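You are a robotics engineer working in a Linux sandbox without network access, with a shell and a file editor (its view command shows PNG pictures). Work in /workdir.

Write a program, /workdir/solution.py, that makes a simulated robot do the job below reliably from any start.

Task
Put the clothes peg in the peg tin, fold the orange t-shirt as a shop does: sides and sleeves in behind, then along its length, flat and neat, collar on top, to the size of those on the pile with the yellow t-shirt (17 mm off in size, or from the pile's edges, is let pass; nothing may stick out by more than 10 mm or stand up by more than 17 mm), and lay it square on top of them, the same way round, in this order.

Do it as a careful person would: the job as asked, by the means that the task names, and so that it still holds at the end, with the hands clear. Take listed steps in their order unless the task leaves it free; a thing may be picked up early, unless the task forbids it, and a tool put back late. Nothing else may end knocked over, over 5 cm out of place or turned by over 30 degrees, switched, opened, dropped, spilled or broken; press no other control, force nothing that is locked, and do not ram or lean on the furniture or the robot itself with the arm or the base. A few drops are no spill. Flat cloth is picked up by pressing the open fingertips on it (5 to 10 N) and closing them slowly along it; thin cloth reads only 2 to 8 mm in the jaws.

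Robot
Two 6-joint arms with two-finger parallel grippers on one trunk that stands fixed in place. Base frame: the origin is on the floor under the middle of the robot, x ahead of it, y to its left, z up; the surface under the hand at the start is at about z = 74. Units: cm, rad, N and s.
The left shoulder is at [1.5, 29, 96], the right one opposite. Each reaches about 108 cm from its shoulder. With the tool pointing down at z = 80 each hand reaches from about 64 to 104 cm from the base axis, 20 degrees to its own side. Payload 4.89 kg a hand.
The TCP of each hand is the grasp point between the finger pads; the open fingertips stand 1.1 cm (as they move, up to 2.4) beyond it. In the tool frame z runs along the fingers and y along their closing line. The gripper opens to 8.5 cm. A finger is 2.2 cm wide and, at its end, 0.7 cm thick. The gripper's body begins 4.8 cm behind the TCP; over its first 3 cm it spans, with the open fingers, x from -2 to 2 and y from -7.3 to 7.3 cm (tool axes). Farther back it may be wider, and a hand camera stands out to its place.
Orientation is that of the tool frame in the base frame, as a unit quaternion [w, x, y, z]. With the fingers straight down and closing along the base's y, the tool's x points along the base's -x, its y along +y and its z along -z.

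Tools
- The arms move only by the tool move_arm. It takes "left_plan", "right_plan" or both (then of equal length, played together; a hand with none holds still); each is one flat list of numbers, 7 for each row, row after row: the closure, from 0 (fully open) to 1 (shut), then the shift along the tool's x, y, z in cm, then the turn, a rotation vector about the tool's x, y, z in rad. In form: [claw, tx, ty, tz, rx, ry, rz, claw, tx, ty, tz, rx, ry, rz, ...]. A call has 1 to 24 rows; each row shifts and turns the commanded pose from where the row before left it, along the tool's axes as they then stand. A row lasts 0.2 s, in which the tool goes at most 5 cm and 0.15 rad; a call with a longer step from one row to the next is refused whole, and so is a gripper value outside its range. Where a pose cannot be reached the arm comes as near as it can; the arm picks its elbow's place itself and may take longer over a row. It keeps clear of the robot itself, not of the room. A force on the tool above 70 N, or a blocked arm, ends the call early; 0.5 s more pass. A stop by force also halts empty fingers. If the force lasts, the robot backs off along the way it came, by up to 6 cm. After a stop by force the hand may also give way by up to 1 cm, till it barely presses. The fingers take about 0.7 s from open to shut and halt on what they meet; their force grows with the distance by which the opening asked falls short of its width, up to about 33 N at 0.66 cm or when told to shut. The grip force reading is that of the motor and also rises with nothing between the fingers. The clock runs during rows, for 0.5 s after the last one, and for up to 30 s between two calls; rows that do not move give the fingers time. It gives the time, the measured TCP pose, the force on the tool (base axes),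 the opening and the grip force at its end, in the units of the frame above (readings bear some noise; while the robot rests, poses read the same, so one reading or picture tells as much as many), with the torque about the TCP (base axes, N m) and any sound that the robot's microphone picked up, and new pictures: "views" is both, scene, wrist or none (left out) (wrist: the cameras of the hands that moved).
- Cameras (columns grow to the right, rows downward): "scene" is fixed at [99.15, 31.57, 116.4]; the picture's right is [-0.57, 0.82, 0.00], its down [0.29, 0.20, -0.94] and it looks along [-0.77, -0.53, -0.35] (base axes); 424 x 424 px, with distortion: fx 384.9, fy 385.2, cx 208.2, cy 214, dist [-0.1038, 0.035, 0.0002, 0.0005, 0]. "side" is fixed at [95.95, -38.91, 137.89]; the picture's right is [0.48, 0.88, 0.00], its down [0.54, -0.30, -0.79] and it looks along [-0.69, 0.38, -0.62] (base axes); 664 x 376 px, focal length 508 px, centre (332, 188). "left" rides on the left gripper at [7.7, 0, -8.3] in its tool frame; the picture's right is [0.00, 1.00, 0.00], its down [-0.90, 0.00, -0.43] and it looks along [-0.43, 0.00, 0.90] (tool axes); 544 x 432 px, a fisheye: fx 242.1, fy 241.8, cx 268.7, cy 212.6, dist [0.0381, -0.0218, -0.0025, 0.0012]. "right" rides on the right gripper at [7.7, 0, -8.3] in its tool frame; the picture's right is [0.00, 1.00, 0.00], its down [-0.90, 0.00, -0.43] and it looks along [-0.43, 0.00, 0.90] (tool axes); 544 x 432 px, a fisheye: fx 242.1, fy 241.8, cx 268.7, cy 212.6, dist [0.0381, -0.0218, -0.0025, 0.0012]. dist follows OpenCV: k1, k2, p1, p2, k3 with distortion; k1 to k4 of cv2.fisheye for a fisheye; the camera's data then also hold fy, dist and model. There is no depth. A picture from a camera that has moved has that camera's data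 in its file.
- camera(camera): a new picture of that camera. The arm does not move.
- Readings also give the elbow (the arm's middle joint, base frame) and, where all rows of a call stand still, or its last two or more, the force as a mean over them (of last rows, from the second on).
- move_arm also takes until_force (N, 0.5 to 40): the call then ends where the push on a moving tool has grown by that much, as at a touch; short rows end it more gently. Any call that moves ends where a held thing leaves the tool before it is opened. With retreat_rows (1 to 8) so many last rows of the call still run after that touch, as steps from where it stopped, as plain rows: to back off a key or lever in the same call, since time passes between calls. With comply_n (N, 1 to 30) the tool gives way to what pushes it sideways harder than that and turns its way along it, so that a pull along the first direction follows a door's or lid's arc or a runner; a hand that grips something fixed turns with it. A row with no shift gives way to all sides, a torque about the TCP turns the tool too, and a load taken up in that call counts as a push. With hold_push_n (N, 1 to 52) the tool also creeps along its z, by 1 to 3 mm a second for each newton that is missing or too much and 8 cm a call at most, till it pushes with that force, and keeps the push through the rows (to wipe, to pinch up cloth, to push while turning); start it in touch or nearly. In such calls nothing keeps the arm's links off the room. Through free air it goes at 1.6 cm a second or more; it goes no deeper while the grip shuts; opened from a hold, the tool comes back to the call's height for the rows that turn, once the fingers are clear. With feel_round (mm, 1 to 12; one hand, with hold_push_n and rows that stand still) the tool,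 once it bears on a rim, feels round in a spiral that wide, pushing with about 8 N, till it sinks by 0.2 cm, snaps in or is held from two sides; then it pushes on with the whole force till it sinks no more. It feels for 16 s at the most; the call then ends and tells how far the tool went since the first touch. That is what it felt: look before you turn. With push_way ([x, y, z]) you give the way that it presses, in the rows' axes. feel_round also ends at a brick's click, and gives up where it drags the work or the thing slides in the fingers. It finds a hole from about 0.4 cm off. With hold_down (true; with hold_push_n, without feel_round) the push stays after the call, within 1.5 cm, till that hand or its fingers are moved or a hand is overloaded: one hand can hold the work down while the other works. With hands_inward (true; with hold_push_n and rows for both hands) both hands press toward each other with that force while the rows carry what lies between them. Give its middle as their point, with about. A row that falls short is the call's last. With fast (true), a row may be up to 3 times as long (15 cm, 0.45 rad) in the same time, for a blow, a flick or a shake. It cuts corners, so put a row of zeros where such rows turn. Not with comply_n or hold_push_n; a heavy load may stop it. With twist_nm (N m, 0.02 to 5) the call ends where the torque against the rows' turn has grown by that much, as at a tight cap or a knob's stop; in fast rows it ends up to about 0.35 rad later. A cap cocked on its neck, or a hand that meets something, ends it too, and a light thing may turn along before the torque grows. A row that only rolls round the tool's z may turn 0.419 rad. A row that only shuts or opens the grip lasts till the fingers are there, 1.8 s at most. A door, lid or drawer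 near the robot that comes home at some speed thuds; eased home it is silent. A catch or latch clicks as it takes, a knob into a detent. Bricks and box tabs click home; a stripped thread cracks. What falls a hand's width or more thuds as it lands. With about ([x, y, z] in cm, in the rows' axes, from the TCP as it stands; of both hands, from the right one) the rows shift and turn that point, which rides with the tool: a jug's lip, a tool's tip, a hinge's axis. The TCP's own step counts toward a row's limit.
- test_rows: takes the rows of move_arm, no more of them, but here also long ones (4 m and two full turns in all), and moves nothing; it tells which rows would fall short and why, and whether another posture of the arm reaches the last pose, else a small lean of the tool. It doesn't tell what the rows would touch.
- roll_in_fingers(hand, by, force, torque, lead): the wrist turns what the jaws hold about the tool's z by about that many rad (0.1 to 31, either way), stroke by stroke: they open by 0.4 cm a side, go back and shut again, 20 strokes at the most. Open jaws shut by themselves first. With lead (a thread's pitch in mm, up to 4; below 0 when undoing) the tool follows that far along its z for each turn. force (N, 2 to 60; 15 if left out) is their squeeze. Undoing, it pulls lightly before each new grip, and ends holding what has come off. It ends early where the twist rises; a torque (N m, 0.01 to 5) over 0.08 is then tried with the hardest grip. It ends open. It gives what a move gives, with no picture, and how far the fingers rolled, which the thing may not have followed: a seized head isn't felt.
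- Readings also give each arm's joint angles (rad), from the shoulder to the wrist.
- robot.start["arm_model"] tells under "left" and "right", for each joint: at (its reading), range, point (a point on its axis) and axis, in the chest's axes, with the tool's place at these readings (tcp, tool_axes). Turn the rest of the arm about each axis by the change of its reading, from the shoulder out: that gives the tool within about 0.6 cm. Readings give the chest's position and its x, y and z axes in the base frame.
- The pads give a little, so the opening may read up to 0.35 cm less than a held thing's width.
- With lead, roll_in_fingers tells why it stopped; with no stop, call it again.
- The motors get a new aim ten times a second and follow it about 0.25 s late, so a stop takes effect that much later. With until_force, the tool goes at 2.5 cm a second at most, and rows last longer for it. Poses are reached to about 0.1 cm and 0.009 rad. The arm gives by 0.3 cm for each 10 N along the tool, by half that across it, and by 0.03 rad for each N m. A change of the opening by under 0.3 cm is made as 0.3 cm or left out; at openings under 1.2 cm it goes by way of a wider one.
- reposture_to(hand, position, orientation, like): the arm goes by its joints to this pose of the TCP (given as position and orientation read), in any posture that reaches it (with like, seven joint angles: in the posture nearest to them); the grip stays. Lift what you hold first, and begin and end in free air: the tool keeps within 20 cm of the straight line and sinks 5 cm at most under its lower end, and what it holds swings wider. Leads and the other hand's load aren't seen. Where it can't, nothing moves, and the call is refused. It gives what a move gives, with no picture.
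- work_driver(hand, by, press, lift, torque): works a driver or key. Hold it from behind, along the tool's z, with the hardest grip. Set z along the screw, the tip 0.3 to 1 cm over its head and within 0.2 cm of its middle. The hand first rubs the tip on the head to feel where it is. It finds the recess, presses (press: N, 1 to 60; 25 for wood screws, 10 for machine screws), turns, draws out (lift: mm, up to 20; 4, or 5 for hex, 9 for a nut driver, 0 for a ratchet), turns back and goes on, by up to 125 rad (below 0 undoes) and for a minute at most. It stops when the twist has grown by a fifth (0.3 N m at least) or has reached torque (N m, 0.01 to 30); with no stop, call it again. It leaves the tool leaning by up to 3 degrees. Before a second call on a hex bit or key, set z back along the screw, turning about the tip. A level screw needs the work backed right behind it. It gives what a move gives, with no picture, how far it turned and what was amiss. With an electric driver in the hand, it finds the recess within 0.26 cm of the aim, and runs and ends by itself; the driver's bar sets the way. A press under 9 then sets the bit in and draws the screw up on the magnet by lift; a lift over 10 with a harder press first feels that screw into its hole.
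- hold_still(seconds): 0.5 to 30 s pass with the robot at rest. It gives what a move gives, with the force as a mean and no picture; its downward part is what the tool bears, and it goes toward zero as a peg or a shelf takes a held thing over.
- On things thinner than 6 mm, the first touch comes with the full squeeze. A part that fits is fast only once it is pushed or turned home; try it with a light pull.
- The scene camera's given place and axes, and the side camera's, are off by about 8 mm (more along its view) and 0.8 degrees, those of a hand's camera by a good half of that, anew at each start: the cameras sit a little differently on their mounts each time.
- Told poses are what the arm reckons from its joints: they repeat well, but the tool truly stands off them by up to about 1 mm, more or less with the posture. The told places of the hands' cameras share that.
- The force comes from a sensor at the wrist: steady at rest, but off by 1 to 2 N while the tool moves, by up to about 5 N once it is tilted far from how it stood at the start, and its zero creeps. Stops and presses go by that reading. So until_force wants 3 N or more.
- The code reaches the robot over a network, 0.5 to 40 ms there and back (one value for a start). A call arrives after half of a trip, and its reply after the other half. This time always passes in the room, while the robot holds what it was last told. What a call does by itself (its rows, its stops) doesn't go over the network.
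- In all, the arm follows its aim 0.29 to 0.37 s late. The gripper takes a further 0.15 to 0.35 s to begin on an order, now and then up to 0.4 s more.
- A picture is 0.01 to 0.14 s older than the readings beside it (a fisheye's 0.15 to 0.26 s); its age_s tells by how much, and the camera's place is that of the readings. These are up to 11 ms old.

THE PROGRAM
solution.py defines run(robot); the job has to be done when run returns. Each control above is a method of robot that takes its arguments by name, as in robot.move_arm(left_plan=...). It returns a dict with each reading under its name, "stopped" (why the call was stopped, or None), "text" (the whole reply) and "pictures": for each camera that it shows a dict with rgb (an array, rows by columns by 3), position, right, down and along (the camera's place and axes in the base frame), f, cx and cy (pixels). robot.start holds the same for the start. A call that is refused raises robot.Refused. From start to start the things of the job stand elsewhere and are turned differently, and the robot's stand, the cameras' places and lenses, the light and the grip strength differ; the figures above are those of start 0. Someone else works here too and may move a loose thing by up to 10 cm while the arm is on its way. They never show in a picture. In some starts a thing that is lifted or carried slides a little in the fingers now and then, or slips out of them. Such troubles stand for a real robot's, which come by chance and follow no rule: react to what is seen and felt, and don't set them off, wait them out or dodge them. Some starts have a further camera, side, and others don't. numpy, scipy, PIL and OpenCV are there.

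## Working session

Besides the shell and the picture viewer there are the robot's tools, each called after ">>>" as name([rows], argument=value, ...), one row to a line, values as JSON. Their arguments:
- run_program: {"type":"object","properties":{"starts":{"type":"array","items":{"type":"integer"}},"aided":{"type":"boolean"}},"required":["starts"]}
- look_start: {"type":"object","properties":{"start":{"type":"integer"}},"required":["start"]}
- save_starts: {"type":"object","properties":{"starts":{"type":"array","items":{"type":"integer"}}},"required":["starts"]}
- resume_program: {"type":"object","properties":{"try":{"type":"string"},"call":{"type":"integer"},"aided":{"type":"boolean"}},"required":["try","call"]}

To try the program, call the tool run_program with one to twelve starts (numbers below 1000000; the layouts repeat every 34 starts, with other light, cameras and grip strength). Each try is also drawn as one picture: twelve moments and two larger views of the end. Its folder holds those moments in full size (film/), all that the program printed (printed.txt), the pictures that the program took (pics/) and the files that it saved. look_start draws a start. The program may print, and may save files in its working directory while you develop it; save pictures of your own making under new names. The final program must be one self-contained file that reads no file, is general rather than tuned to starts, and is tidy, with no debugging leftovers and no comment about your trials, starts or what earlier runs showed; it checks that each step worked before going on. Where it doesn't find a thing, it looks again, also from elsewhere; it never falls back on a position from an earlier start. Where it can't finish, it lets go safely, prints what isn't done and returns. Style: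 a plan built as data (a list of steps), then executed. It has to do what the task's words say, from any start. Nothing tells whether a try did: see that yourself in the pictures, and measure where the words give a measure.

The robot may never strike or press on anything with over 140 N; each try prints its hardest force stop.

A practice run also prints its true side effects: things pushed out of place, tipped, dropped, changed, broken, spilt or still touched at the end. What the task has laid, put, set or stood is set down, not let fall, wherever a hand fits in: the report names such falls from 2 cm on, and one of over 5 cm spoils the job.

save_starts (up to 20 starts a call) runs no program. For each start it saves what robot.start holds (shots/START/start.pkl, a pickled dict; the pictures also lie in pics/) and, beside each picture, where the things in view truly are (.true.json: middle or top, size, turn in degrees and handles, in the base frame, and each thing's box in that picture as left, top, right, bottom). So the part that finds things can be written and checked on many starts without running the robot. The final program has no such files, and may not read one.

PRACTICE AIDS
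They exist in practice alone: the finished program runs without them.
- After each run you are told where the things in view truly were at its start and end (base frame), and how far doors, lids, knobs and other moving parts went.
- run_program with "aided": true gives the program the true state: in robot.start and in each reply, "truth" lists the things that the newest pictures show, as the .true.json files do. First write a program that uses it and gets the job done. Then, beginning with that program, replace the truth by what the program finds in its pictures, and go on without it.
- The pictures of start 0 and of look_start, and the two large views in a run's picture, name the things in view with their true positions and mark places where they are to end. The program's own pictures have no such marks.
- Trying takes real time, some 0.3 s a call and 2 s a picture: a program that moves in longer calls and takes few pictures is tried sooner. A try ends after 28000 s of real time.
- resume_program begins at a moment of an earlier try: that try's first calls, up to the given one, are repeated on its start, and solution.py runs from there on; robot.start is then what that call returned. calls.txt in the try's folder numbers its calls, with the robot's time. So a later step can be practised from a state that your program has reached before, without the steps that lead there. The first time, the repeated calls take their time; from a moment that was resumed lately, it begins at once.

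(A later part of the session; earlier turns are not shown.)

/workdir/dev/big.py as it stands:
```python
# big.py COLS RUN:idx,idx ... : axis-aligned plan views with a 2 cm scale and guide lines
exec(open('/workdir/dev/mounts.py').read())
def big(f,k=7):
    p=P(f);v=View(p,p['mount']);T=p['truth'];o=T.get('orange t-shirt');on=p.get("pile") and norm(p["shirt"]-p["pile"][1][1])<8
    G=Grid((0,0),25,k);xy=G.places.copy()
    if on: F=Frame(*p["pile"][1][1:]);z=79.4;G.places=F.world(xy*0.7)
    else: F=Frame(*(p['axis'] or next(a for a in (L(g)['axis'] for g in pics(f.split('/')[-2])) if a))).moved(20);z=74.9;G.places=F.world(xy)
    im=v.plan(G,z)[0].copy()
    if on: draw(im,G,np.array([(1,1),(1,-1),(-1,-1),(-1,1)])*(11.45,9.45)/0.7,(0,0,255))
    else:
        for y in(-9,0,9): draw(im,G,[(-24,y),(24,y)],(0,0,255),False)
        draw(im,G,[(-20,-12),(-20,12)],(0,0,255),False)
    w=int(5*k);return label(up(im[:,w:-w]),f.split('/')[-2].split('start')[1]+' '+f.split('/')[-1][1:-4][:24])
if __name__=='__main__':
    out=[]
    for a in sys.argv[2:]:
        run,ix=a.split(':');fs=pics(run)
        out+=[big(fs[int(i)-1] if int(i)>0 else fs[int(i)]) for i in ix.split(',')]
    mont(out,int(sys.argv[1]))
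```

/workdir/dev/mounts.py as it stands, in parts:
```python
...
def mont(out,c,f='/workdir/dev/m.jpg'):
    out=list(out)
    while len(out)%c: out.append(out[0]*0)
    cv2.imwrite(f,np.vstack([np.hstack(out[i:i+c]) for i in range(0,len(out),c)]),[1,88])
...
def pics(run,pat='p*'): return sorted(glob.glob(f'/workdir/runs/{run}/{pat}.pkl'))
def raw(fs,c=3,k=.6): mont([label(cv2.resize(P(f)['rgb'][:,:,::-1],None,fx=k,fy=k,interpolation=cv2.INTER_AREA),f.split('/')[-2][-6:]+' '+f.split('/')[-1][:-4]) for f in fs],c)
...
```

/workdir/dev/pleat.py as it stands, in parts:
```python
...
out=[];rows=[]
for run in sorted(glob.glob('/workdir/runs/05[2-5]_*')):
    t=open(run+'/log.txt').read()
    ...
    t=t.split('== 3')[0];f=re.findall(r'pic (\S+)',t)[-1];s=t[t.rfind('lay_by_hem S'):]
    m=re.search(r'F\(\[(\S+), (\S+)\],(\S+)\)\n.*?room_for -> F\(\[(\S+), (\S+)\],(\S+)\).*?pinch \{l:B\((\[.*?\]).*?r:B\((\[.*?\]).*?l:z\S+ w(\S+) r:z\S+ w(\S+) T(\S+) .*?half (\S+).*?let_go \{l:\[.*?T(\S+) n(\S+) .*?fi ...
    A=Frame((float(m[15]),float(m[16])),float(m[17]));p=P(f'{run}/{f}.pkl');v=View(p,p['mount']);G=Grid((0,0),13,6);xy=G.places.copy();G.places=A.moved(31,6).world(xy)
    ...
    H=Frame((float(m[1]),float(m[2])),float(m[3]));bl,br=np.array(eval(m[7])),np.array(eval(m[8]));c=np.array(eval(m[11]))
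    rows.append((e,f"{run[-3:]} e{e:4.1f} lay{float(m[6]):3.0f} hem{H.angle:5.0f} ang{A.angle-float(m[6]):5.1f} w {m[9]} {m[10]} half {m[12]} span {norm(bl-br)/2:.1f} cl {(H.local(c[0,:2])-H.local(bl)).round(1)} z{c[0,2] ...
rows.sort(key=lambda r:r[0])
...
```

>>> run_program(starts=[647,649,650,651,653,655,658,667,668,669,675,676], aided=true)

```text
start 647: the program ran to its end; ended at 203 s after 103 calls; force stops 0; side effects: none; picture: runs/056_start647/film.png
truly, at the start (base frame, cm): clothes peg middle [36.3, 7.1, 74.8], turned -117.0 degrees; peg tin top [37.7, 25.9, 74.4], turned -91.0 degrees; orange t-shirt middle [52.2, -10.3, 77.2], its own corners (two of the hem, then the upper outer ends) [[44.3, -9.2, 74.1], [51.6, -9.9, 74.1], [55.1, -21.0, 74.1], [48.3, -1.7, 74.1]], the middle of its top edge [59.9, -14.2, 74.5], 21% lying open; kettle lid middle [84.1, 52.5, 97.5], turned to -0.0 degrees (shut 0.0, open 82.0); kettle switch middle [74.3, 47.3, 79.8], turned to 0.0 degrees (shut 0.0, open 14.0); mug middle [60.0, 48.0, 80.7], turned -70.0 degrees; kettle middle [84.0, 49.7, 87.4], turned -90.0 degrees; folded yellow t-shirt middle [60.9, 12.7, 77.1], turned -62.0 degrees; folded blue t-shirt middle [61.5, 13.2, 75.0], turned -64.0 degrees; kettle base middle [84.0, 52.8, 77.1], turned -90.0 degrees; peg tin middle [37.7, 25.9, 76.0], turned -91.0 degrees; mug middle [60.0, 64.0, 80.7], turned -120.0 degrees; miniature fireplace middle [79.2, -49.0, 81.5], turned -84.0 degrees
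truly, at the end (base frame, cm): clothes peg middle [37.8, 25.7, 75.2], turned 136.0 degrees; peg tin top [37.7, 25.9, 74.4], turned -91.0 degrees; orange t-shirt middle [61.2, -19.9, 74.7], its own corners (two of the hem, then the upper outer ends) [[80.9, -12.4, 76.2], [81.7, -13.4, 75.9], [63.3, -40.5, 75.6], [46.3, -13.2, 76.5]], the middle of its top edge [42.6, -27.4, 74.3], 65% lying open; folded yellow t-shirt middle [60.9, 12.7, 77.1], turned -62.0 degrees; peg tin middle [37.7, 25.9, 76.0], turned -91.0 degrees; folded blue t-shirt middle [61.5, 13.2, 75.0], turned -64.0 degrees; mug middle [60.0, 48.0, 80.7], turned -70.0 degrees; kettle switch middle [74.3, 47.3, 79.8], turned to 0.0 degrees (shut 0.0, open 14.0)
truly, parts that move: kettle lid turns from 0 (shut) to 82 (open) degrees: -0 at the start, -0 to -0 on the way, -0 at the end; kettle switch turns from 0 (shut) to 14 (open) degrees: 0 at the start, 0 to 0 on the way, 0 at the end
variant C
Done.

start 649: the program ran to its end; ended at 199 s after 99 calls; force stops 0; side effects: none; picture: runs/056_start649/film.png
truly, at the start (base frame, cm): clothes peg middle [37.1, -3.6, 74.8], turned -150.0 degrees; peg tin top [38.3, 18.6, 74.4], turned -89.0 degrees; orange t-shirt middle [53.2, -20.4, 77.2], its own corners (two of the hem, then the upper outer ends) [[45.7, -17.7, 74.1], [52.7, -19.8, 74.1], [54.0, -31.4, 74.1], [51.1, -11.1, 74.1]], the middle of its top edge [60.1, -25.6, 74.5], 20% lying open; folded yellow t-shirt middle [67.0, 0.2, 77.1], turned -76.0 degrees; folded blue t-shirt middle [68.0, 1.5, 75.0], turned -79.0 degrees; peg tin middle [38.3, 18.6, 76.0], turned -89.0 degrees; mug middle [60.0, 43.0, 80.7], turned -70.0 degrees; kettle switch middle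 [74.3, 42.3, 79.8], turned to 0.0 degrees (shut 0.0, open 14.0); kettle lid middle [84.1, 47.5, 97.5], turned to -0.0 degrees (shut 0.0, open 82.0); miniature television middle [63.5, -56.0, 76.7], turned -86.0 degrees; kettle middle [84.0, 44.7, 87.4], turned -90.0 degrees
truly, at the end (base frame, cm): clothes peg middle [38.5, 18.5, 75.2], turned 134.0 degrees; peg tin top [38.3, 18.6, 74.4], turned -89.0 degrees; orange t-shirt middle [60.4, -31.2, 74.7], its own corners (two of the hem, then the upper outer ends) [[81.3, -27.6, 76.8], [81.8, -28.1, 75.9], [58.1, -51.2, 75.6], [49.6, -18.6, 77.5]], the middle of its top edge [40.0, -34.3, 74.4], 65% lying open; peg tin middle [38.3, 18.6, 76.0], turned -89.0 degrees; folded yellow t-shirt middle [67.0, 0.2, 77.1], turned -76.0 degrees; folded blue t-shirt middle [68.0, 1.5, 75.0], turned -79.0 degrees; mug middle [60.0, 43.0, 80.7], turned -70.0 degrees
truly, parts that move: kettle switch turns from 0 (shut) to 14 (open) degrees: 0 at the start, 0 to 0 on the way, 0 at the end; kettle lid turns from 0 (shut) to 82 (open) degrees: -0 at the start, -0 to -0 on the way, -0 at the end
variant B
Done.

start 650: the program ran to its end; ended at 470 s after 234 calls; force stops 0; side effects: none; picture: runs/056_start650/film.png
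truly, at the start (base frame, cm): clothes peg middle [59.5, -7.7, 74.8], turned 80.0 degrees; peg tin top [61.4, 18.2, 74.4], turned -97.0 degrees; orange t-shirt middle [76.0, -21.2, 77.2], its own corners (two of the hem, then the upper outer ends) [[68.5, -23.8, 74.1], [75.3, -21.1, 74.1], [83.4, -29.4, 74.1], [68.7, -15.3, 74.1]], the middle of its top edge [84.7, -21.2, 74.5], 21% lying open; peg tin middle [61.4, 18.2, 76.0], turned -97.0 degrees; folded yellow t-shirt middle [84.4, 7.4, 77.1], turned -104.0 degrees; folded blue t-shirt middle [85.3, 7.3, 75.0], turned -106.0 degrees
truly, at the end (base frame, cm): clothes peg middle [61.6, 18.1, 75.2], turned 129.0 degrees; peg tin top [61.4, 18.2, 74.4], turned -97.0 degrees; orange t-shirt middle [79.3, -27.2, 75.3], its own corners (two of the hem, then the upper outer ends) [[83.9, -11.0, 75.6], [72.8, -20.9, 74.2], [86.6, -39.3, 75.8], [65.7, -19.8, 74.1]], the middle of its top edge [75.1, -42.3, 74.4], 43% lying open; peg tin middle [61.4, 18.2, 76.0], turned -97.0 degrees; folded yellow t-shirt middle [84.4, 7.4, 77.1], turned -104.0 degrees; folded blue t-shirt middle [85.3, 7.3, 75.0], turned -106.0 degrees; miniature canvas middle [88.5, -65.5, 75.3], turned -90.0 degrees; miniature television middle [88.5, -56.0, 76.7], turned -86.0 degrees
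truly, parts that move: kettle switch turns from 0 (shut) to 14 (open) degrees: 0 at the start, 0 to 0 on the way, 0 at the end
Could not spread the shirt face down: the shirt does not get flat.
Not done: spread the shirt face down; fold the right side in; fold the left side in.

start 651: the program ran to its end; ended at 197 s after 99 calls; force stops 0; side effects: none; picture: runs/056_start651/film.png
truly, at the start (base frame, cm): clothes peg middle [40.6, 0.7, 74.8], turned 12.0 degrees; peg tin top [43.0, 19.8, 74.4], turned -14.0 degrees; orange t-shirt middle [59.1, -20.9, 77.2], its own corners (two of the hem, then the upper outer ends) [[51.2, -21.2, 74.1], [58.4, -20.5, 74.1], [63.9, -30.8, 74.1], [53.8, -13.1, 74.1]], the middle of its top edge [67.5, -23.3, 74.5], 20% lying open; folded yellow t-shirt middle [66.1, 7.6, 77.1], turned -100.0 degrees; folded blue t-shirt middle [67.1, 7.3, 75.0], turned -102.0 degrees; peg tin middle [43.0, 19.8, 76.0], turned -14.0 degrees; miniature television middle [68.5, -56.0, 76.7], turned -86.0 degrees; miniature fireplace middle [84.2, -54.0, 81.5], turned -84.0 degrees; miniature window shade middle [76.3, -54.0, 75.4], turned -88.0 degrees; miniature canvas middle [68.5, -65.5, 75.3], turned -90.0 degrees; mug middle [65.0, 43.0, 80.7], turned -70.0 degrees; miniature cabinet middle [76.5, -68.0, 76.8], turned -86.0 degrees; miniature window wall middle [92.4, -61.5, 82.1], turned -90.0 degrees
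truly, at the end (base frame, cm): clothes peg middle [43.1, 19.7, 75.2], turned -58.0 degrees; peg tin top [43.0, 19.8, 74.4], turned -14.0 degrees; orange t-shirt middle [62.9, -27.5, 74.8], its own corners (two of the hem, then the upper outer ends) [[83.0, -21.6, 75.8], [83.9, -24.7, 76.4], [62.8, -48.8, 75.6], [48.3, -18.8, 75.9]], the middle of its top edge [43.7, -32.9, 74.8], 66% lying open; peg tin middle [43.0, 19.8, 76.0], turned -14.0 degrees; folded yellow t-shirt middle [66.1, 7.6, 77.1], turned -100.0 degrees; folded blue t-shirt middle [67.1, 7.3, 75.0], turned -102.0 degrees; mug middle [65.0, 43.0, 80.7], turned -70.0 degrees
truly, parts that move: kettle switch turns from 0 (shut) to 14 (open) degrees: 0 at the start, 0 to 0 on the way, 0 at the end; kettle lid turns from 0 (shut) to 82 (open) degrees: -0 at the start, -0 to -0 on the way, -0 at the end
variant A
Done.

start 653: the program ran to its end; ended at 193 s after 102 calls; force stops 0; side effects: none; picture: runs/056_start653/film.png
truly, at the start (base frame, cm): clothes peg middle [47.0, -4.2, 74.8], turned 56.0 degrees; peg tin top [41.3, 8.9, 74.4], turned -73.0 degrees; orange t-shirt middle [50.5, -25.4, 77.2], its own corners (two of the hem, then the upper outer ends) [[42.7, -24.1, 74.1], [49.9, -24.9, 74.1], [53.0, -36.2, 74.1], [47.0, -16.7, 74.1]], the middle of its top edge [58.1, -29.6, 74.5], 20% lying open; folded yellow t-shirt middle [66.5, 0.8, 77.1], turned -94.0 degrees; peg tin middle [41.3, 8.9, 76.0], turned -73.0 degrees; folded blue t-shirt middle [67.5, 0.7, 75.0], turned -97.0 degrees; miniature television middle [68.5, -66.0, 76.7], turned -86.0 degrees; mug middle [65.0, 33.0, 80.7], turned -70.0 degrees; miniature window shade middle [76.3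, -64.0, 75.4], turned -88.0 degrees; miniature fireplace middle [84.2, -64.0, 81.5], turned -84.0 degrees; miniature canvas middle [68.5, -75.5, 75.3], turned -90.0 degrees; kettle switch middle [79.3, 32.3, 79.8], turned to 0.0 degrees (shut 0.0, open 14.0); miniature cabinet middle [76.5, -78.0, 76.8], turned -86.0 degrees; kettle lid middle [89.0, 37.5, 97.5], turned to -0.0 degrees (shut 0.0, open 82.0); miniature window wall middle [92.4, -71.5, 82.1], turned -90.0 degrees
truly, at the end (base frame, cm): clothes peg middle [41.4, 8.8, 75.2], turned -28.0 degrees; peg tin top [41.3, 8.9, 74.4], turned -73.0 degrees; orange t-shirt middle [65.1, -33.9, 74.8], its own corners (two of the hem, then the upper outer ends) [[84.8, -24.8, 75.9], [84.6, -27.4, 75.8], [67.5, -54.9, 75.6], [52.8, -24.1, 76.8]], the middle of its top edge [47.0, -41.4, 74.5], 66% lying open; mug middle [65.0, 33.0, 80.7], turned -70.0 degrees; peg tin middle [41.3, 8.9, 76.0], turned -73.0 degrees; folded yellow t-shirt middle [66.5, 0.8, 77.1], turned -94.0 degrees; folded blue t-shirt middle [67.5, 0.7, 75.0], turned -97.0 degrees; kettle switch middle [79.3, 32.3, 79.8], turned to 0.0 degrees (shut 0.0, open 14.0); kettle lid middle [89.0, 37.5, 97.5], turned to -0.0 degrees (shut 0.0, open 82.0); mug middle [65.0, 49.0, 80.7], turned -120.0 degrees
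truly, parts that move: kettle switch turns from 0 (shut) to 14 (open) degrees: 0 at the start, 0 to 0 on the way, 0 at the end; kettle lid turns from 0 (shut) to 82 (open) degrees: -0 at the start, -0 to -0 on the way, -0 at the end
variant C
Done.

start 655: the program ran to its end; ended at 241 s after 118 calls; force stops 0; side effects: none; picture: runs/056_start655/film.png
truly, at the start (base frame, cm): clothes peg middle [47.4, -5.6, 74.8], turned 46.0 degrees; peg tin top [43.5, 12.9, 74.4], turned -103.0 degrees; orange t-shirt middle [46.5, -23.8, 77.2], its own corners (two of the hem, then the upper outer ends) [[38.9, -26.0, 74.1], [45.8, -23.6, 74.1], [53.5, -32.4, 74.1], [39.5, -17.5, 74.1]], the middle of its top edge [55.2, -24.2, 74.5], 21% lying open; peg tin middle [43.5, 12.9, 76.0], turned -103.0 degrees; folded yellow t-shirt middle [66.8, 0.5, 77.1], turned -105.0 degrees; folded blue t-shirt middle [67.7, 0.5, 75.0], turned -107.0 degrees; mug middle [65.0, 38.0, 80.7], turned -70.0 degrees; miniature television middle [68.5, -61.0, 76.7], turned -86.0 degrees; miniature window shade middle [76.3, -59.0, 75.4], turned -88.0 degrees; kettle switch middle [79.3, 37.3, 79.8], turned to 0.0 degrees (shut 0.0, open 14.0); miniature fireplace middle [84.2, -59.0, 81.5], turned -84.0 degrees
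truly, at the end (base frame, cm): clothes peg middle [43.6, 13.1, 75.2], turned -58.0 degrees; peg tin top [43.5, 12.9, 74.4], turned -103.0 degrees; orange t-shirt middle [61.1, -32.9, 74.7], its own corners (two of the hem, then the upper outer ends) [[82.3, -29.2, 76.1], [82.4, -30.2, 75.2], [59.0, -53.0, 75.5], [50.1, -19.7, 75.0]], the middle of its top edge [41.0, -36.6, 74.7], 67% lying open; peg tin middle [43.5, 12.9, 76.0], turned -103.0 degrees; folded yellow t-shirt middle [66.8, 0.5, 77.1], turned -105.0 degrees; mug middle [65.0, 38.0, 80.7], turned -70.0 degrees; folded blue t-shirt middle [67.7, 0.5, 75.0], turned -107.0 degrees; kettle switch middle [79.3, 37.3, 79.8], turned to 0.0 degrees (shut 0.0, open 14.0)
truly, parts that move: kettle switch turns from 0 (shut) to 14 (open) degrees: 0 at the start, 0 to 0 on the way, 0 at the end
variant B
Done.

start 658: the program ran to its end; ended at 195 s after 99 calls; force stops 0; side effects: none; picture: runs/056_start658/film.png
truly, at the start (base frame, cm): clothes peg middle [45.0, 5.1, 74.8], turned -11.0 degrees; peg tin top [38.1, 21.9, 74.4], turned -80.0 degrees; orange t-shirt middle [50.7, -11.6, 77.2], its own corners (two of the hem, then the upper outer ends) [[42.8, -10.5, 74.1], [50.1, -11.2, 74.1], [53.5, -22.3, 74.1], [46.8, -3.0, 74.1]], the middle of its top edge [58.4, -15.5, 74.5], 21% lying open; folded yellow t-shirt middle [66.9, 11.3, 77.1], turned -65.0 degrees; folded blue t-shirt middle [67.6, 11.9, 75.0], turned -67.0 degrees; mug middle [60.0, 48.0, 80.7], turned -70.0 degrees; kettle lid middle [84.1, 52.5, 97.5], turned to -0.0 degrees (shut 0.0, open 82.0); kettle switch middle [74.3, 47.3, 79.8], turned to 0.0 degrees (shut 0.0, open 14.0); miniature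 television middle [63.5, -51.0, 76.7], turned -86.0 degrees; peg tin middle [38.1, 21.9, 76.0], turned -80.0 degrees; miniature window shade middle [71.3, -49.0, 75.4], turned -88.0 degrees; miniature fireplace middle [79.2, -49.0, 81.5], turned -84.0 degrees; kettle middle [84.0, 49.7, 87.4], turned -90.0 degrees
truly, at the end (base frame, cm): clothes peg middle [38.1, 22.1, 75.2], turned -35.0 degrees; peg tin top [38.1, 21.9, 74.4], turned -80.0 degrees; orange t-shirt middle [66.7, -21.0, 74.7], its own corners (two of the hem, then the upper outer ends) [[85.7, -11.5, 76.0], [86.1, -12.7, 75.0], [70.4, -41.8, 75.1], [50.9, -5.6, 75.0]], the middle of its top edge [48.5, -30.3, 74.4], 70% lying open; folded yellow t-shirt middle [66.9, 11.3, 77.1], turned -65.0 degrees; folded blue t-shirt middle [67.6, 11.9, 75.0], turned -67.0 degrees; peg tin middle [38.1, 21.9, 76.0], turned -80.0 degrees; mug middle [60.0, 48.0, 80.7], turned -70.0 degrees; kettle switch middle [74.3, 47.3, 79.8], turned to 0.0 degrees (shut 0.0, open 14.0); kettle lid middle [84.1, 52.5, 97.5], turned to -0.0 degrees (shut 0.0, open 82.0)
truly, parts that move: kettle lid turns from 0 (shut) to 82 (open) degrees: -0 at the start, -0 to -0 on the way, -0 at the end; kettle switch turns from 0 (shut) to 14 (open) degrees: 0 at the start, 0 to 0 on the way, 0 at the end
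variant B
Done.

start 667: the program ran to its end; ended at 122 s after 58 calls; force stops 0; side effects: none; picture: runs/056_start667/film.png
truly, at the start (base frame, cm): clothes peg middle [45.2, -6.9, 74.8], turned 49.0 degrees; peg tin top [37.3, 9.0, 74.4], turned -85.0 degrees; orange t-shirt middle [45.4, -35.4, 77.2], its own corners (two of the hem, then the upper outer ends) [[38.3, -38.9, 74.1], [44.6, -35.4, 74.1], [53.8, -42.6, 74.1], [37.3, -30.5, 74.1]], the middle of its top edge [54.0, -34.2, 74.5], 21% lying open; folded yellow t-shirt middle [68.1, -7.5, 77.1], turned -98.0 degrees; peg tin middle [37.3, 9.0, 76.0], turned -85.0 degrees; folded blue t-shirt middle [69.1, -7.8, 75.0], turned -100.0 degrees; mug middle [60.0, 33.0, 80.7], turned -70.0 degrees; miniature television middle [63.5, -66.0, 76.7], turned -86.0 degrees; miniature fireplace middle [79.2, -64.0, 81.5], turned -84.0 degrees; miniature window shade middle [71.3, -64.0, 75.4], turned -88.0 degrees; kettle switch middle [74.3, 32.3, 79.8], turned to 0.0 degrees (shut 0.0, open 14.0); kettle lid middle [84.1, 37.5, 97.5], turned to -0.0 degrees (shut 0.0, open 82.0)
truly, at the end (base frame, cm): clothes peg middle [37.5, 8.7, 75.2], turned -40.0 degrees; peg tin top [37.3, 9.0, 74.4], turned -85.0 degrees; orange t-shirt middle [43.4, -35.6, 76.8], its own corners (two of the hem, then the upper outer ends) [[43.8, -37.5, 74.1], [39.3, -39.8, 74.9], [42.5, -40.9, 78.6], [50.6, -27.2, 74.8]], the middle of its top edge [37.1, -32.4, 74.4], 19% lying open; miniature television middle [63.5, -66.0, 76.7], turned -86.0 degrees; peg tin middle [37.3, 9.0, 76.0], turned -85.0 degrees; mug middle [60.0, 33.0, 80.7], turned -70.0 degrees; miniature window shade middle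 [71.3, -64.0, 75.4], turned -88.0 degrees; kettle switch middle [74.3, 32.3, 79.8], turned to 0.0 degrees (shut 0.0, open 14.0); folded yellow t-shirt middle [68.1, -7.5, 77.1], turned -98.0 degrees; miniature canvas middle [63.5, -75.5, 75.3], turned -90.0 degrees; folded blue t-shirt middle [69.1, -7.8, 75.0], turned -100.0 degrees; miniature fireplace middle [79.2, -64.0, 81.5], turned -84.0 degrees; mug middle [60.0, 49.0, 80.7], turned -120.0 degrees
truly, parts that move: kettle switch turns from 0 (shut) to 14 (open) degrees: 0 at the start, 0 to 0 on the way, 0 at the end; kettle lid turns from 0 (shut) to 82 (open) degrees: -0 at the start, -0 to -0 on the way, -0 at the end
Could not spread the shirt face down: a move ended early: stopped in row 13 (left hand): the arm was blocked (arm near the other arm); the commanded pose is now the measured one.
Not done: spread the shirt face down; fold the right side in; fold the left side in.

start 668: the program ran to its end; ended at 194 s after 97 calls; force stops 0; side effects: none; picture: runs/056_start668/film.png
truly, at the start (base frame, cm): clothes peg middle [43.6, -3.8, 74.8], turned -66.0 degrees; peg tin top [39.0, 14.7, 74.4], turned -92.0 degrees; orange t-shirt middle [52.3, -23.2, 77.2], its own corners (two of the hem, then the upper outer ends) [[45.2, -26.6, 74.1], [51.6, -23.1, 74.1], [60.7, -30.4, 74.1], [44.3, -18.2, 74.1]], the middle of its top edge [60.9, -22.1, 74.5], 21% lying open; folded yellow t-shirt middle [65.2, 1.9, 77.1], turned -67.0 degrees; folded blue t-shirt middle [66.0, 2.7, 75.0], turned -70.0 degrees; peg tin middle [39.0, 14.7, 76.0], turned -92.0 degrees; mug middle [60.0, 38.0, 80.7], turned -70.0 degrees; kettle switch middle [74.3, 37.3, 79.8], turned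 to 0.0 degrees (shut 0.0, open 14.0); miniature fireplace middle [79.2, -59.0, 81.5], turned -84.0 degrees; miniature television middle [63.5, -61.0, 76.7], turned -86.0 degrees; miniature window shade middle [71.3, -59.0, 75.4], turned -88.0 degrees; kettle lid middle [84.0, 42.5, 97.5], turned to -0.0 degrees (shut 0.0, open 82.0)
truly, at the end (base frame, cm): clothes peg middle [39.1, 14.4, 75.2], turned -45.0 degrees; peg tin top [39.0, 14.7, 74.4], turned -92.0 degrees; orange t-shirt middle [65.0, -30.8, 74.8], its own corners (two of the hem, then the upper outer ends) [[84.3, -20.9, 75.8], [84.5, -23.9, 76.2], [68.0, -51.6, 75.6], [49.0, -22.2, 75.5]], the middle of its top edge [46.7, -39.3, 74.6], 67% lying open; peg tin middle [39.0, 14.7, 76.0], turned -92.0 degrees; folded yellow t-shirt middle [65.2, 1.9, 77.1], turned -67.0 degrees; mug middle [60.0, 38.0, 80.7], turned -70.0 degrees; folded blue t-shirt middle [66.0, 2.7, 75.0], turned -70.0 degrees; kettle switch middle [74.3, 37.3, 79.8], turned to 0.0 degrees (shut 0.0, open 14.0); kettle lid middle [84.0, 42.5, 97.5], turned to -0.0 degrees (shut 0.0, open 82.0); kettle middle [84.0, 39.7, 87.4], turned -90.0 degrees
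truly, parts that move: kettle switch turns from 0 (shut) to 14 (open) degrees: 0 at the start, 0 to 0 on the way, 0 at the end; kettle lid turns from 0 (shut) to 82 (open) degrees: -0 at the start, -0 to -0 on the way, -0 at the end
variant A
Done.

start 669: the program ran to its end; ended at 199 s after 96 calls; force stops 0; side effects: none; picture: runs/056_start669/film.png
truly, at the start (base frame, cm): clothes peg middle [35.5, 6.8, 74.8], turned -45.0 degrees; peg tin top [36.9, 18.3, 74.4], turned -103.0 degrees; orange t-shirt middle [55.2, -22.2, 77.2], its own corners (two of the hem, then the upper outer ends) [[47.3, -22.7, 74.1], [54.5, -21.8, 74.1], [60.2, -32.0, 74.1], [49.7, -14.5, 74.1]], the middle of its top edge [63.6, -24.4, 74.5], 21% lying open; mug middle [60.0, 43.0, 80.7], turned -70.0 degrees; folded yellow t-shirt middle [59.3, 2.1, 77.1], turned -79.0 degrees; peg tin middle [36.9, 18.3, 76.0], turned -103.0 degrees; kettle lid middle [84.1, 47.5, 97.5], turned to -0.0 degrees (shut 0.0, open 82.0); kettle switch middle [74.3, 42.3, 79.8], turned to 0.0 degrees (shut 0.0, open 14.0); folded blue t-shirt middle [60.4, 3.3, 75.0], turned -81.0 degrees; miniature fireplace middle [79.2, -54.0, 81.5], turned -84.0 degrees; miniature television middle [63.5, -56.0, 76.7], turned -86.0 degrees; miniature window shade middle [71.3, -54.0, 75.4], turned -88.0 degrees; kettle middle [84.0, 44.7, 87.4], turned -90.0 degrees
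truly, at the end (base frame, cm): clothes peg middle [37.4, 17.9, 75.2], turned -58.0 degrees; peg tin top [36.9, 18.3, 74.4], turned -103.0 degrees; orange t-shirt middle [57.2, -29.0, 74.7], its own corners (two of the hem, then the upper outer ends) [[77.6, -23.1, 76.2], [79.0, -26.4, 76.1], [55.5, -51.1, 74.4], [44.9, -10.6, 75.1]], the middle of its top edge [38.0, -35.3, 75.0], 69% lying open; peg tin middle [36.9, 18.3, 76.0], turned -103.0 degrees; folded yellow t-shirt middle [59.3, 2.1, 77.1], turned -79.0 degrees; folded blue t-shirt middle [60.4, 3.3, 75.0], turned -81.0 degrees; mug middle [60.0, 43.0, 80.7], turned -70.0 degrees
truly, parts that move: kettle lid turns from 0 (shut) to 82 (open) degrees: -0 at the start, -0 to -0 on the way, -0 at the end; kettle switch turns from 0 (shut) to 14 (open) degrees: 0 at the start, 0 to 0 on the way, 0 at the end
variant A
Done.

start 675: the program ran to its end; ended at 202 s after 101 calls; force stops 0; side effects: none; picture: runs/056_start675/film.png
truly, at the start (base frame, cm): clothes peg middle [52.2, -3.3, 74.8], turned 176.0 degrees; peg tin top [52.1, 8.4, 74.4], turned -115.0 degrees; orange t-shirt middle [61.7, -31.7, 77.2], its own corners (two of the hem, then the upper outer ends) [[53.8, -30.9, 74.1], [61.0, -31.2, 74.1], [65.0, -42.2, 74.1], [57.4, -23.3, 74.1]], the middle of its top edge [69.6, -35.2, 74.5], 21% lying open; peg tin middle [52.1, 8.4, 76.0], turned -115.0 degrees; miniature television middle [78.5, -66.0, 76.7], turned -86.0 degrees; miniature window shade middle [86.3, -64.0, 75.4], turned -88.0 degrees; folded yellow t-shirt middle [81.7, -2.1, 77.1], turned -61.0 degrees; miniature fireplace middle [94.2, -64.0, 81.5], turned -84.0 degrees; folded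 blue t-shirt middle [82.3, -1.6, 75.0], turned -63.0 degrees; miniature canvas middle [78.5, -75.5, 75.3], turned -90.0 degrees; mug middle [75.0, 33.0, 80.7], turned -70.0 degrees
truly, at the end (base frame, cm): clothes peg middle [52.4, 8.4, 75.2], turned -160.0 degrees; peg tin top [52.1, 8.4, 74.4], turned -115.0 degrees; orange t-shirt middle [66.0, -40.9, 74.8], its own corners (two of the hem, then the upper outer ends) [[84.0, -32.9, 77.0], [86.0, -33.6, 76.2], [68.9, -62.2, 74.2], [49.7, -34.2, 75.6]], the middle of its top edge [47.5, -48.9, 74.7], 65% lying open; peg tin middle [52.1, 8.4, 76.0], turned -115.0 degrees; mug middle [75.0, 33.0, 80.7], turned -70.0 degrees; folded yellow t-shirt middle [81.7, -2.1, 77.1], turned -61.0 degrees; folded blue t-shirt middle [82.3, -1.6, 75.0], turned -63.0 degrees
truly, parts that move: kettle switch turns from 0 (shut) to 14 (open) degrees: 0 at the start, 0 to 0 on the way, 0 at the end; kettle lid turns from 0 (shut) to 82 (open) degrees: -0 at the start, -0 to -0 on the way, -0 at the end
variant C
Done.

start 676: the program ran to its end; ended at 192 s after 94 calls; force stops 0; side effects: none; picture: runs/056_start676/film.png
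truly, at the start (base frame, cm): clothes peg middle [34.6, 19.0, 74.8], turned -33.0 degrees; peg tin top [37.8, 30.5, 74.4], turned -92.0 degrees; orange t-shirt middle [44.6, -3.8, 77.2], its own corners (two of the hem, then the upper outer ends) [[36.8, -5.0, 74.1], [43.9, -3.5, 74.1], [50.5, -13.2, 74.1], [38.4, 3.3, 74.1]], the middle of its top edge [53.2, -5.3, 74.5], 21% lying open; kettle lid middle [84.1, 57.5, 97.5], turned to -0.0 degrees (shut 0.0, open 82.0); kettle switch middle [74.3, 52.3, 79.8], turned to 0.0 degrees (shut 0.0, open 14.0); mug middle [60.0, 53.0, 80.7], turned -70.0 degrees; kettle middle [84.0, 54.7, 87.4], turned -90.0 degrees; folded yellow t-shirt middle [62.4, 12.7, 77.1], turned -94.0 degrees; kettle base middle [84.0, 57.8, 77.1], turned -90.0 degrees; folded blue t-shirt middle [63.4, 12.6, 75.0], turned -97.0 degrees; mug middle [60.0, 69.0, 80.7], turned -120.0 degrees; peg tin middle [37.8, 30.5, 76.0], turned -92.0 degrees
truly, at the end (base frame, cm): clothes peg middle [37.8, 30.2, 75.2], turned -47.0 degrees; peg tin top [37.8, 30.5, 74.4], turned -92.0 degrees; orange t-shirt middle [57.6, -23.1, 74.7], its own corners (two of the hem, then the upper outer ends) [[78.6, -18.9, 75.3], [79.1, -20.0, 75.5], [56.6, -43.6, 75.6], [44.3, -11.3, 76.2]], the middle of its top edge [37.5, -27.7, 74.7], 68% lying open; folded yellow t-shirt middle [62.4, 12.7, 77.1], turned -94.0 degrees; peg tin middle [37.8, 30.5, 76.0], turned -92.0 degrees; folded blue t-shirt middle [63.4, 12.6, 75.0], turned -97.0 degrees; mug middle [60.0, 53.0, 80.7], turned -70.0 degrees
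truly, parts that move: kettle lid turns from 0 (shut) to 82 (open) degrees: -0 at the start, -0 to -0 on the way, -0 at the end; kettle switch turns from 0 (shut) to 14 (open) degrees: 0 at the start, 0 to 0 on the way, 0 at the end
variant A
Done.
```

```bash
cd /workdir && sed "s/05\[2-5\]_/056_/; s/m=re.search/V=re.findall('VARIANT (.)',t)[0];m=re.search/; s/{run\[-3:\]} e/{V} {run[-3:]} e/; s/^mont.*//" dev/pleat.py > dev/pleat2.py && python dev/pleat2.py | sort; python - <<'E'
exec(open('/workdir/dev/big.py').read().split("if __name__")[0])
out=[]
runs=['056_start%d'%s for s in (651,668,669,676,649,655,658,647,653,675)]
for run in runs:
    fs=pics(run)
    out+=[big(fs[k],6.4) for k in (-3,-1)]
mont(out,6)
E
grep -v "^ *pic" runs/056_start667/log.txt | tail -22 | cut -c1-200;  grep -v "^ *pic" runs/056_start650/log.txt | sed -n '/== 2/,$p' | grep -v "easiest\|let_go\|tauten\|half" | head -50| cut -c1-170
```

```text
A 651 e22.5 lay 15 hem -164 ang  2.2 w 0.4 0.24 half 14.96 span 14.6 cl [ 0.4 -0.7] z74.1 cr [-0.   1.5] z74.6
A 668 e 5.7 lay 25 hem  157 ang  1.7 w 0.4 0.24 half 14.85 span 14.2 cl [ 0.4 -1. ] z74.3 cr [0.2 0.7] z74.1
A 669 e 5.8 lay 15 hem  165 ang  1.2 w 0.2 0.4 half 14.89 span 14.2 cl [ 0.1 -1.8] z75.2 cr [0.4 1. ] z74.5
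A 676 e 4.5 lay 10 hem -159 ang  2.9 w 0.17 0.23 half 14.73 span 14.7 cl [ 0.2 -1.1] z74.1 cr [0.1 1.4] z75.1
B 649 e 2.9 lay  5 hem -177 ang  2.7 w 0.35 0.35 half 15.16 span 14.7 cl [ 0.2 -1.1] z74.2 cr [0.1 0.5] z75.2
B 655 e 7.5 lay 10 hem  166 ang  0.2 w 0.41 0.41 half 15.75 span 14.8 cl [ 0.3 -1.3] z74.3 cr [0.3 1.1] z74.7
B 658 e 4.0 lay 25 hem -179 ang  1.6 w 0.48 0.36 half 16.05 span 14.9 cl [ 0.3 -1.2] z74.4 cr [0.3 0.7] z75.0
C 647 e 9.8 lay 25 hem -176 ang -2.5 w 0.17 0.17 half 16.61 span 15.5 cl [0.1 0.2] z74.1 cr [0.2 0.4] z74.5
C 653 e 3.9 lay 25 hem -162 ang -1.5 w 0.21 0.17 half 17.15 span 15.7 cl [0.1 0.2] z74.1 cr [0.2 0.3] z74.7
C 675 e 6.8 lay 25 hem -168 ang -1.2 w 0.15 0.27 half 16.85 span 15.6 cl [0.3 0.1] z74.1 cr [0.2 0.5] z75.0
  [34] 73.0s stretch_out B([54.5, -40.0],out-117) 60
     room_for -> F([45.9, -23.8],-90.0)
    [34] 73.0s pinch {r:B([54.5, -40.0],out-117)} 4.20 0.20
       easiest_axes -> {r:yaw-27,lean0}
         l:z103.9 w8.53 r:z74.3 w0.65 T[[38.3,-38.9,74.1],[44.7,-35.4,74.1],[55.1,-40.6,74.3],[37.4,-30.5,74.1]] n[54.1,-34.2,74.5] top85.0 o0.2
    [44] 93.5s pinch {l:B([48.9, -24.2],out-180)} 4.20
       easiest_axes -> {l:yaw-90,lean0}
         l:z74.2 w0.48 r:z77.4 w0.65 T[[43.4,-37.3,74.2],[43.0,-44.6,74.1],[45.8,-67.5,77.5],[48.6,-23.2,75.5]] n[37.5,-45.2,75.0] top79.3 o0.34
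     room_for -> F([23.9, -39.8],0.0)
TXT 51 stopped in row 13 (left hand): the arm was blocked (arm near[-0.8, -1.1, -0.5][-1.3, 0.2, -0.9][29.07, -19.05, 114.44][29.2, -60.56, 114.55]
     TROUBLE in stretch_out a move ended early: stopped in row 13 (left hand): the arm was blocked (arm near the other arm); the commanded pose is now the measured one
   TROUBLE in spread_shirt a move ended early: stopped in row 13 (left hand): the arm was blocked (arm near the other arm); the commanded pose is now the measured one
[51] 106.5s set_down
  [51] 106.5s let_go {l:(0 0)} 4.20
       l:z119.0 w4.25 r:z112.1 w0.65 T[[28.1,-59.8,74.2],[26.1,-64.0,83.2],[29.2,-61.0,112.0],[24.8,-50.1,69.7]] n[23.2,-61.8,92.2] top113.9 o0.1
TXT 56 stopped in row 2 (right hand): the force on the tool changed[-1.1, -0.8, 0.3][-0.2, -1.0, 3.1][48.09, 16.02, 106.41][44.06, -39.92, 78.18]
  [56] 118.9s let_go {r:(0 0)} 4.20
       l:z104.0 w4.25 r:z82.7 w4.25 T[[43.8,-37.5,74.1],[39.3,-39.8,74.9],[42.5,-40.9,78.6],[50.6,-27.2,74.8]] n[37.1,-32.4,74.4] top82.4 o0.19
[58] 121.7s put_pile_back
   pile_is_home -> True
 pile_is_home -> True
1798469698.1416762
== 2 spread the shirt face down
[32] 73.8s spread_shirt
   see_shirt -> S([76.5, -21.6],305)
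   find_flat_shirt -> None
   loose_end -> B([84.7, -26.9],out-123)
  [34] 75.9s stretch_out B([84.7, -26.9],out-123) 60
     room_for -> F([70.1, -9.5],-90.0)
    [34] 75.9s pinch {r:B([84.7, -26.9],out-123)} 4.20 0.20
         l:z104.0 w8.5 r:z74.3 w0.51 T[[68.5,-23.8,74.1],[75.3,-21.1,74.1],[84.9,-27.4,75.7],[68.7,-15.3,74.1]] n[84.8,-21.1,74.5] top85.1 o0.2
    [44] 97.0s pinch {l:B([70.6, -11.8],out-180)} 4.20
         l:z74.5 w0.62 r:z77.5 w0.51 T[[69.4,-23.1,74.2],[70.7,-21.2,78.7],[69.9,-53.0,78.9],[70.5,-12.8,74.0]] n[64.8,-32.2,74.2] top79.9 o0.27
     room_for -> F([50.1, -29.5],5.0)
         l:z83.0 w4.25 r:z82.5 w4.21 T[[74.9,-5.3,74.2],[68.2,-30.5,74.2],[89.6,-42.9,75.7],[84.6,-10.8,74.7]] n[75.5,-27.8,74.7] top79.3 o0.38
   see_shirt -> S([79.0, -24.2],571)
   find_flat_shirt -> None
   loose_end -> B([86.3, -42.1],out3)
  [61] 127.0s stretch_out B([86.3, -42.1],out3) -60
     room_for -> F([70.1, -9.5],-90.0)
    [61] 127.0s pinch {r:B([86.3, -42.1],out3)} 4.20 0.20
         l:z104.0 w4.25 r:z74.4 w0.66 T[[74.9,-5.3,74.2],[68.2,-30.5,74.2],[86.4,-43.2,74.3],[84.6,-10.8,74.7]] n[75.5,-27.8,74.7] top79.3 o0.37
    [71] 149.0s pinch {l:B([73.9, -13.2],out0)} 4.20
         l:z74.5 w0.66 r:z77.5 w0.47 T[[73.9,-19.0,74.2],[74.3,-33.4,74.2],[69.9,-53.3,77.4],[74.4,-11.4,75.0]] n[70.3,-34.6,75.5] top80.1 o0.29
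     room_for -> F([50.1, -29.5],5.0)
         l:z82.9 w4.25 r:z82.4 w4.21 T[[83.3,-14.4,74.9],[68.3,-26.5,74.6],[90.4,-42.6,75.0],[86.3,-8.8,75.3]] n[78.3,-28.1,75.3] top79.5 o0.33
   see_shirt -> S([81.1, -25.1],475)
   find_flat_shirt -> None
   loose_end -> B([86.9, -42.1],out-17)
  [87] 177.9s stretch_out B([86.9, -42.1],out-17) 60
     room_for -> F([70.1, -9.5],-90.0)
    [87] 177.9s pinch {r:B([86.9, -42.1],out-17)} 4.20 0.20
         l:z104.0 w4.25 r:z74.4 w0.62 T[[83.3,-14.4,74.9],[68.3,-26.5,74.6],[87.1,-41.8,74.5],[86.3,-8.8,75.3]] n[78.3,-28.1,75.4] top79.5 o0.32
    [97] 202.7s pinch {l:B([63.4, -13.7],out-180)} 4.20
         l:z74.4 w0.47 r:z77.5 w0.47 T[[64.5,-12.0,75.4],[74.8,-26.0,74.2],[69.9,-51.9,77.6],[70.3,-18.1,74.1]] n[71.9,-33.9,75.1] top79.9 o0.34
     room_for -> F([50.1, -29.5],5.0)
         l:z83.0 w4.17 r:z82.4 w4.21 T[[87.0,-8.7,74.8],[74.1,-25.1,74.7],[89.3,-40.6,74.7],[62.7,-16.0,74.1]] n[69.0,-40.9,75.1] top79.3 o0.46
   see_shirt -> S([76.3, -28.4],691)
   find_flat_shirt -> None
   loose_end -> B([85.4, -43.4],out17)
  [117] 238.6s stretch_out B([85.4, -43.4],out17) -60
     room_for -> F([70.1, -9.5],-90.0)
    [117] 238.6s pinch {r:B([85.4, -43.4],out17)} 4.20 0.20
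         l:z104.0 w4.17 r:z74.3 w0.55 T[[87.0,-8.7,74.8],[74.1,-25.1,74.7],[85.7,-41.3,74.0],[62.7,-16.0,74.1]] n[68.8,-40.9,75.1] top79.3 o0.45
    [128] 262.3s pinch {l:B([76.4, -14.7],out0)} 4.20
         l:z74.7 w0.51 r:z77.5 w0.51 T[[77.1,-16.3,74.3],[71.9,-27.8,74.1],[70.1,-51.0,75.2],[67.4,-16.5,74.1]] n[68.0,-37.4,74.2] top79.2 o0.33
     room_for -> F([50.1, -29.5],5.0)
         l:z82.9 w4.21 r:z82.4 w4.21 T[[85.6,-12.4,74.1],[74.5,-20.6,74.2],[89.2,-41.4,74.6],[59.5,-18.2,75.2]] n[71.5,-40.6,74.2] top78.3 o0.54
   see_shirt -> S([76.4, -26.7],793)
   find_flat_shirt -> None
   loose_end -> B([85.5, -43.0],out14)
  [149] 298.8s stretch_out B([85.5, -43.0],out14) 60
```

View /workdir/dev/m.jpg

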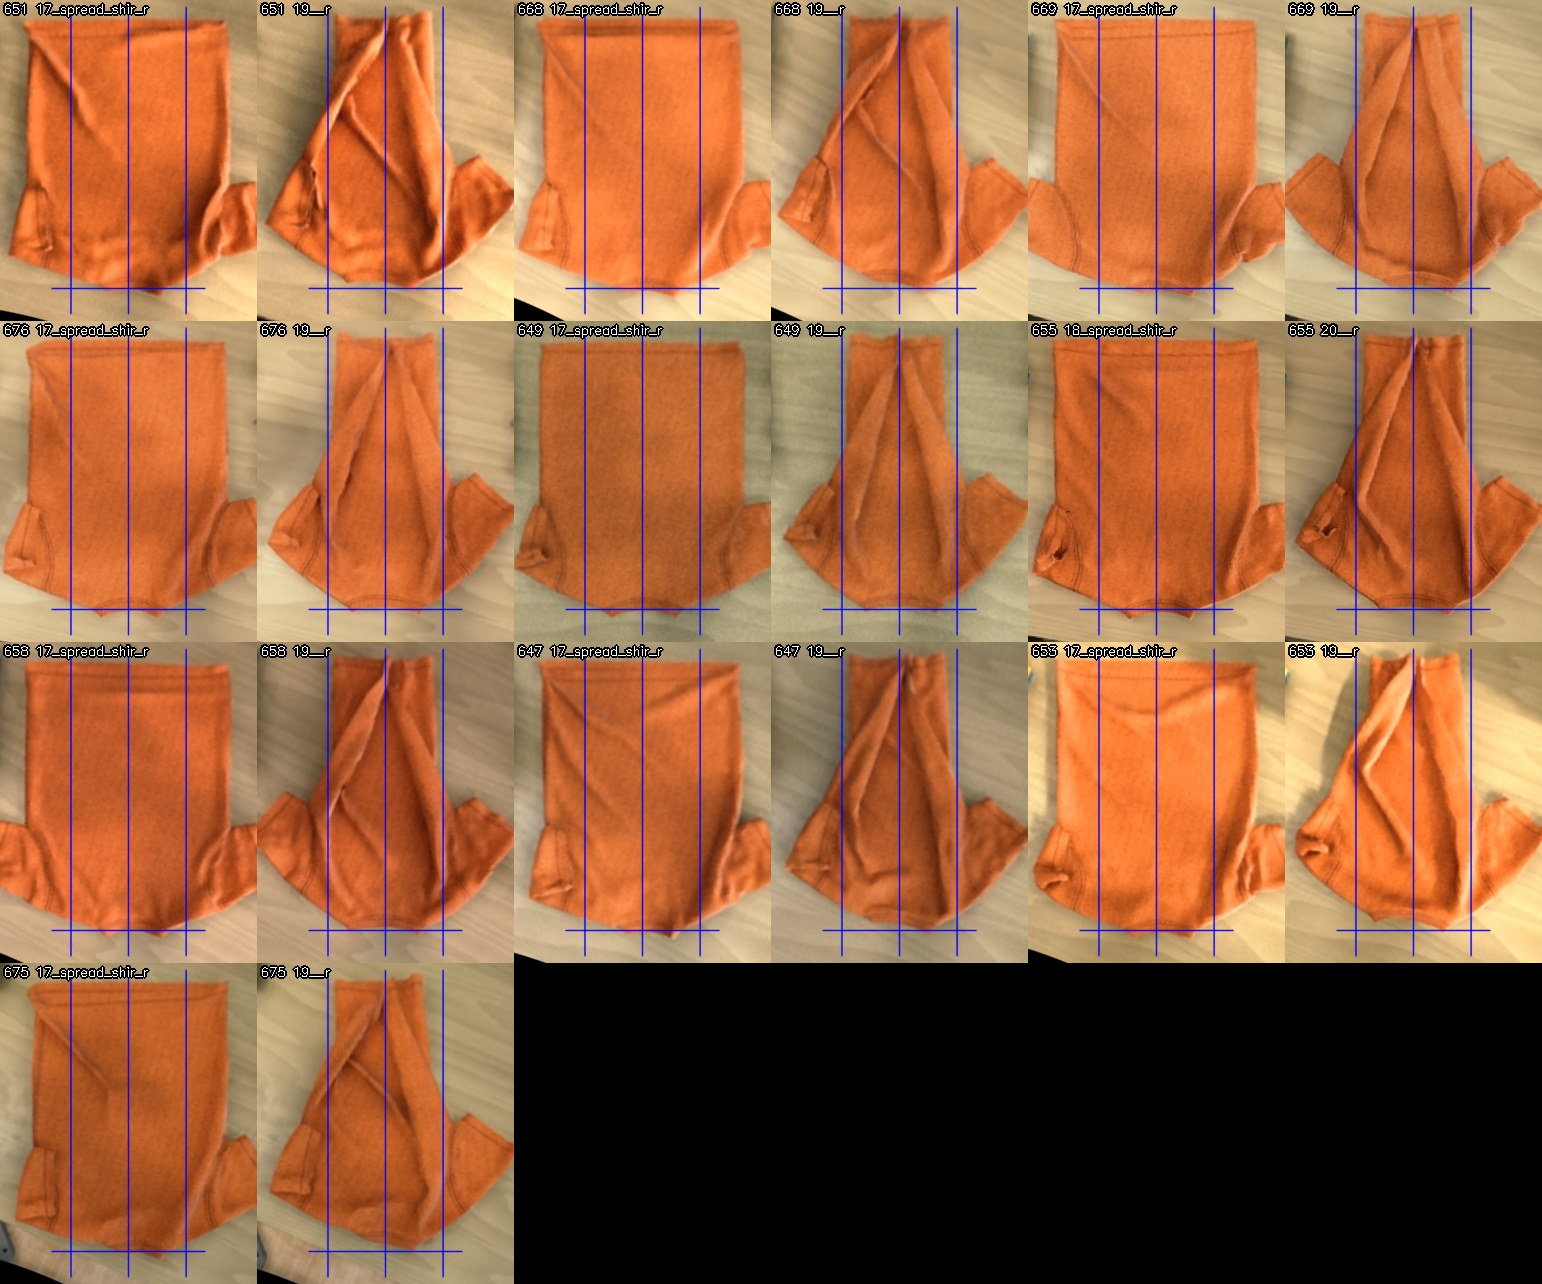

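```bash
cd /workdir && for s in 651 668 653 675 658 647 669 676 649 655; do echo -n "$s "; sed -n '/== 3/,$p' runs/056_start$s/log.txt | grep -A3 "pinch {" | grep "l:z" | sed 's/ T.*//; s/ *l:z[0-9.]* w[0-9.]*//' | tr '\n' ' '; echo; done; python -c "
exec(open('dev/mounts.py').read())
fs=pics('056_start650')[13:28]
raw(fs,5,0.6)"
```

```text
651  r:z74.3 w0.24  r:z74.2 w0.28 
668  r:z74.3 w0.2  r:z74.3 w0.24 
653  r:z74.3 w0.21  r:z74.3 w0.28 
675  r:z74.2 w0.24  r:z74.2 w0.24 
658  r:z74.3 w0.2  r:z74.2 w0.2 
647  r:z74.2 w0.21  r:z104.0 w8.47 
669  r:z74.3 w0.2  r:z74.3 w0.24 
676  r:z74.2 w0.26  r:z74.2 w0.23 
649  r:z74.2 w0.21  r:z74.2 w0.21 
655  r:z74.3 w0.2  r:z74.3 w0.2 
```

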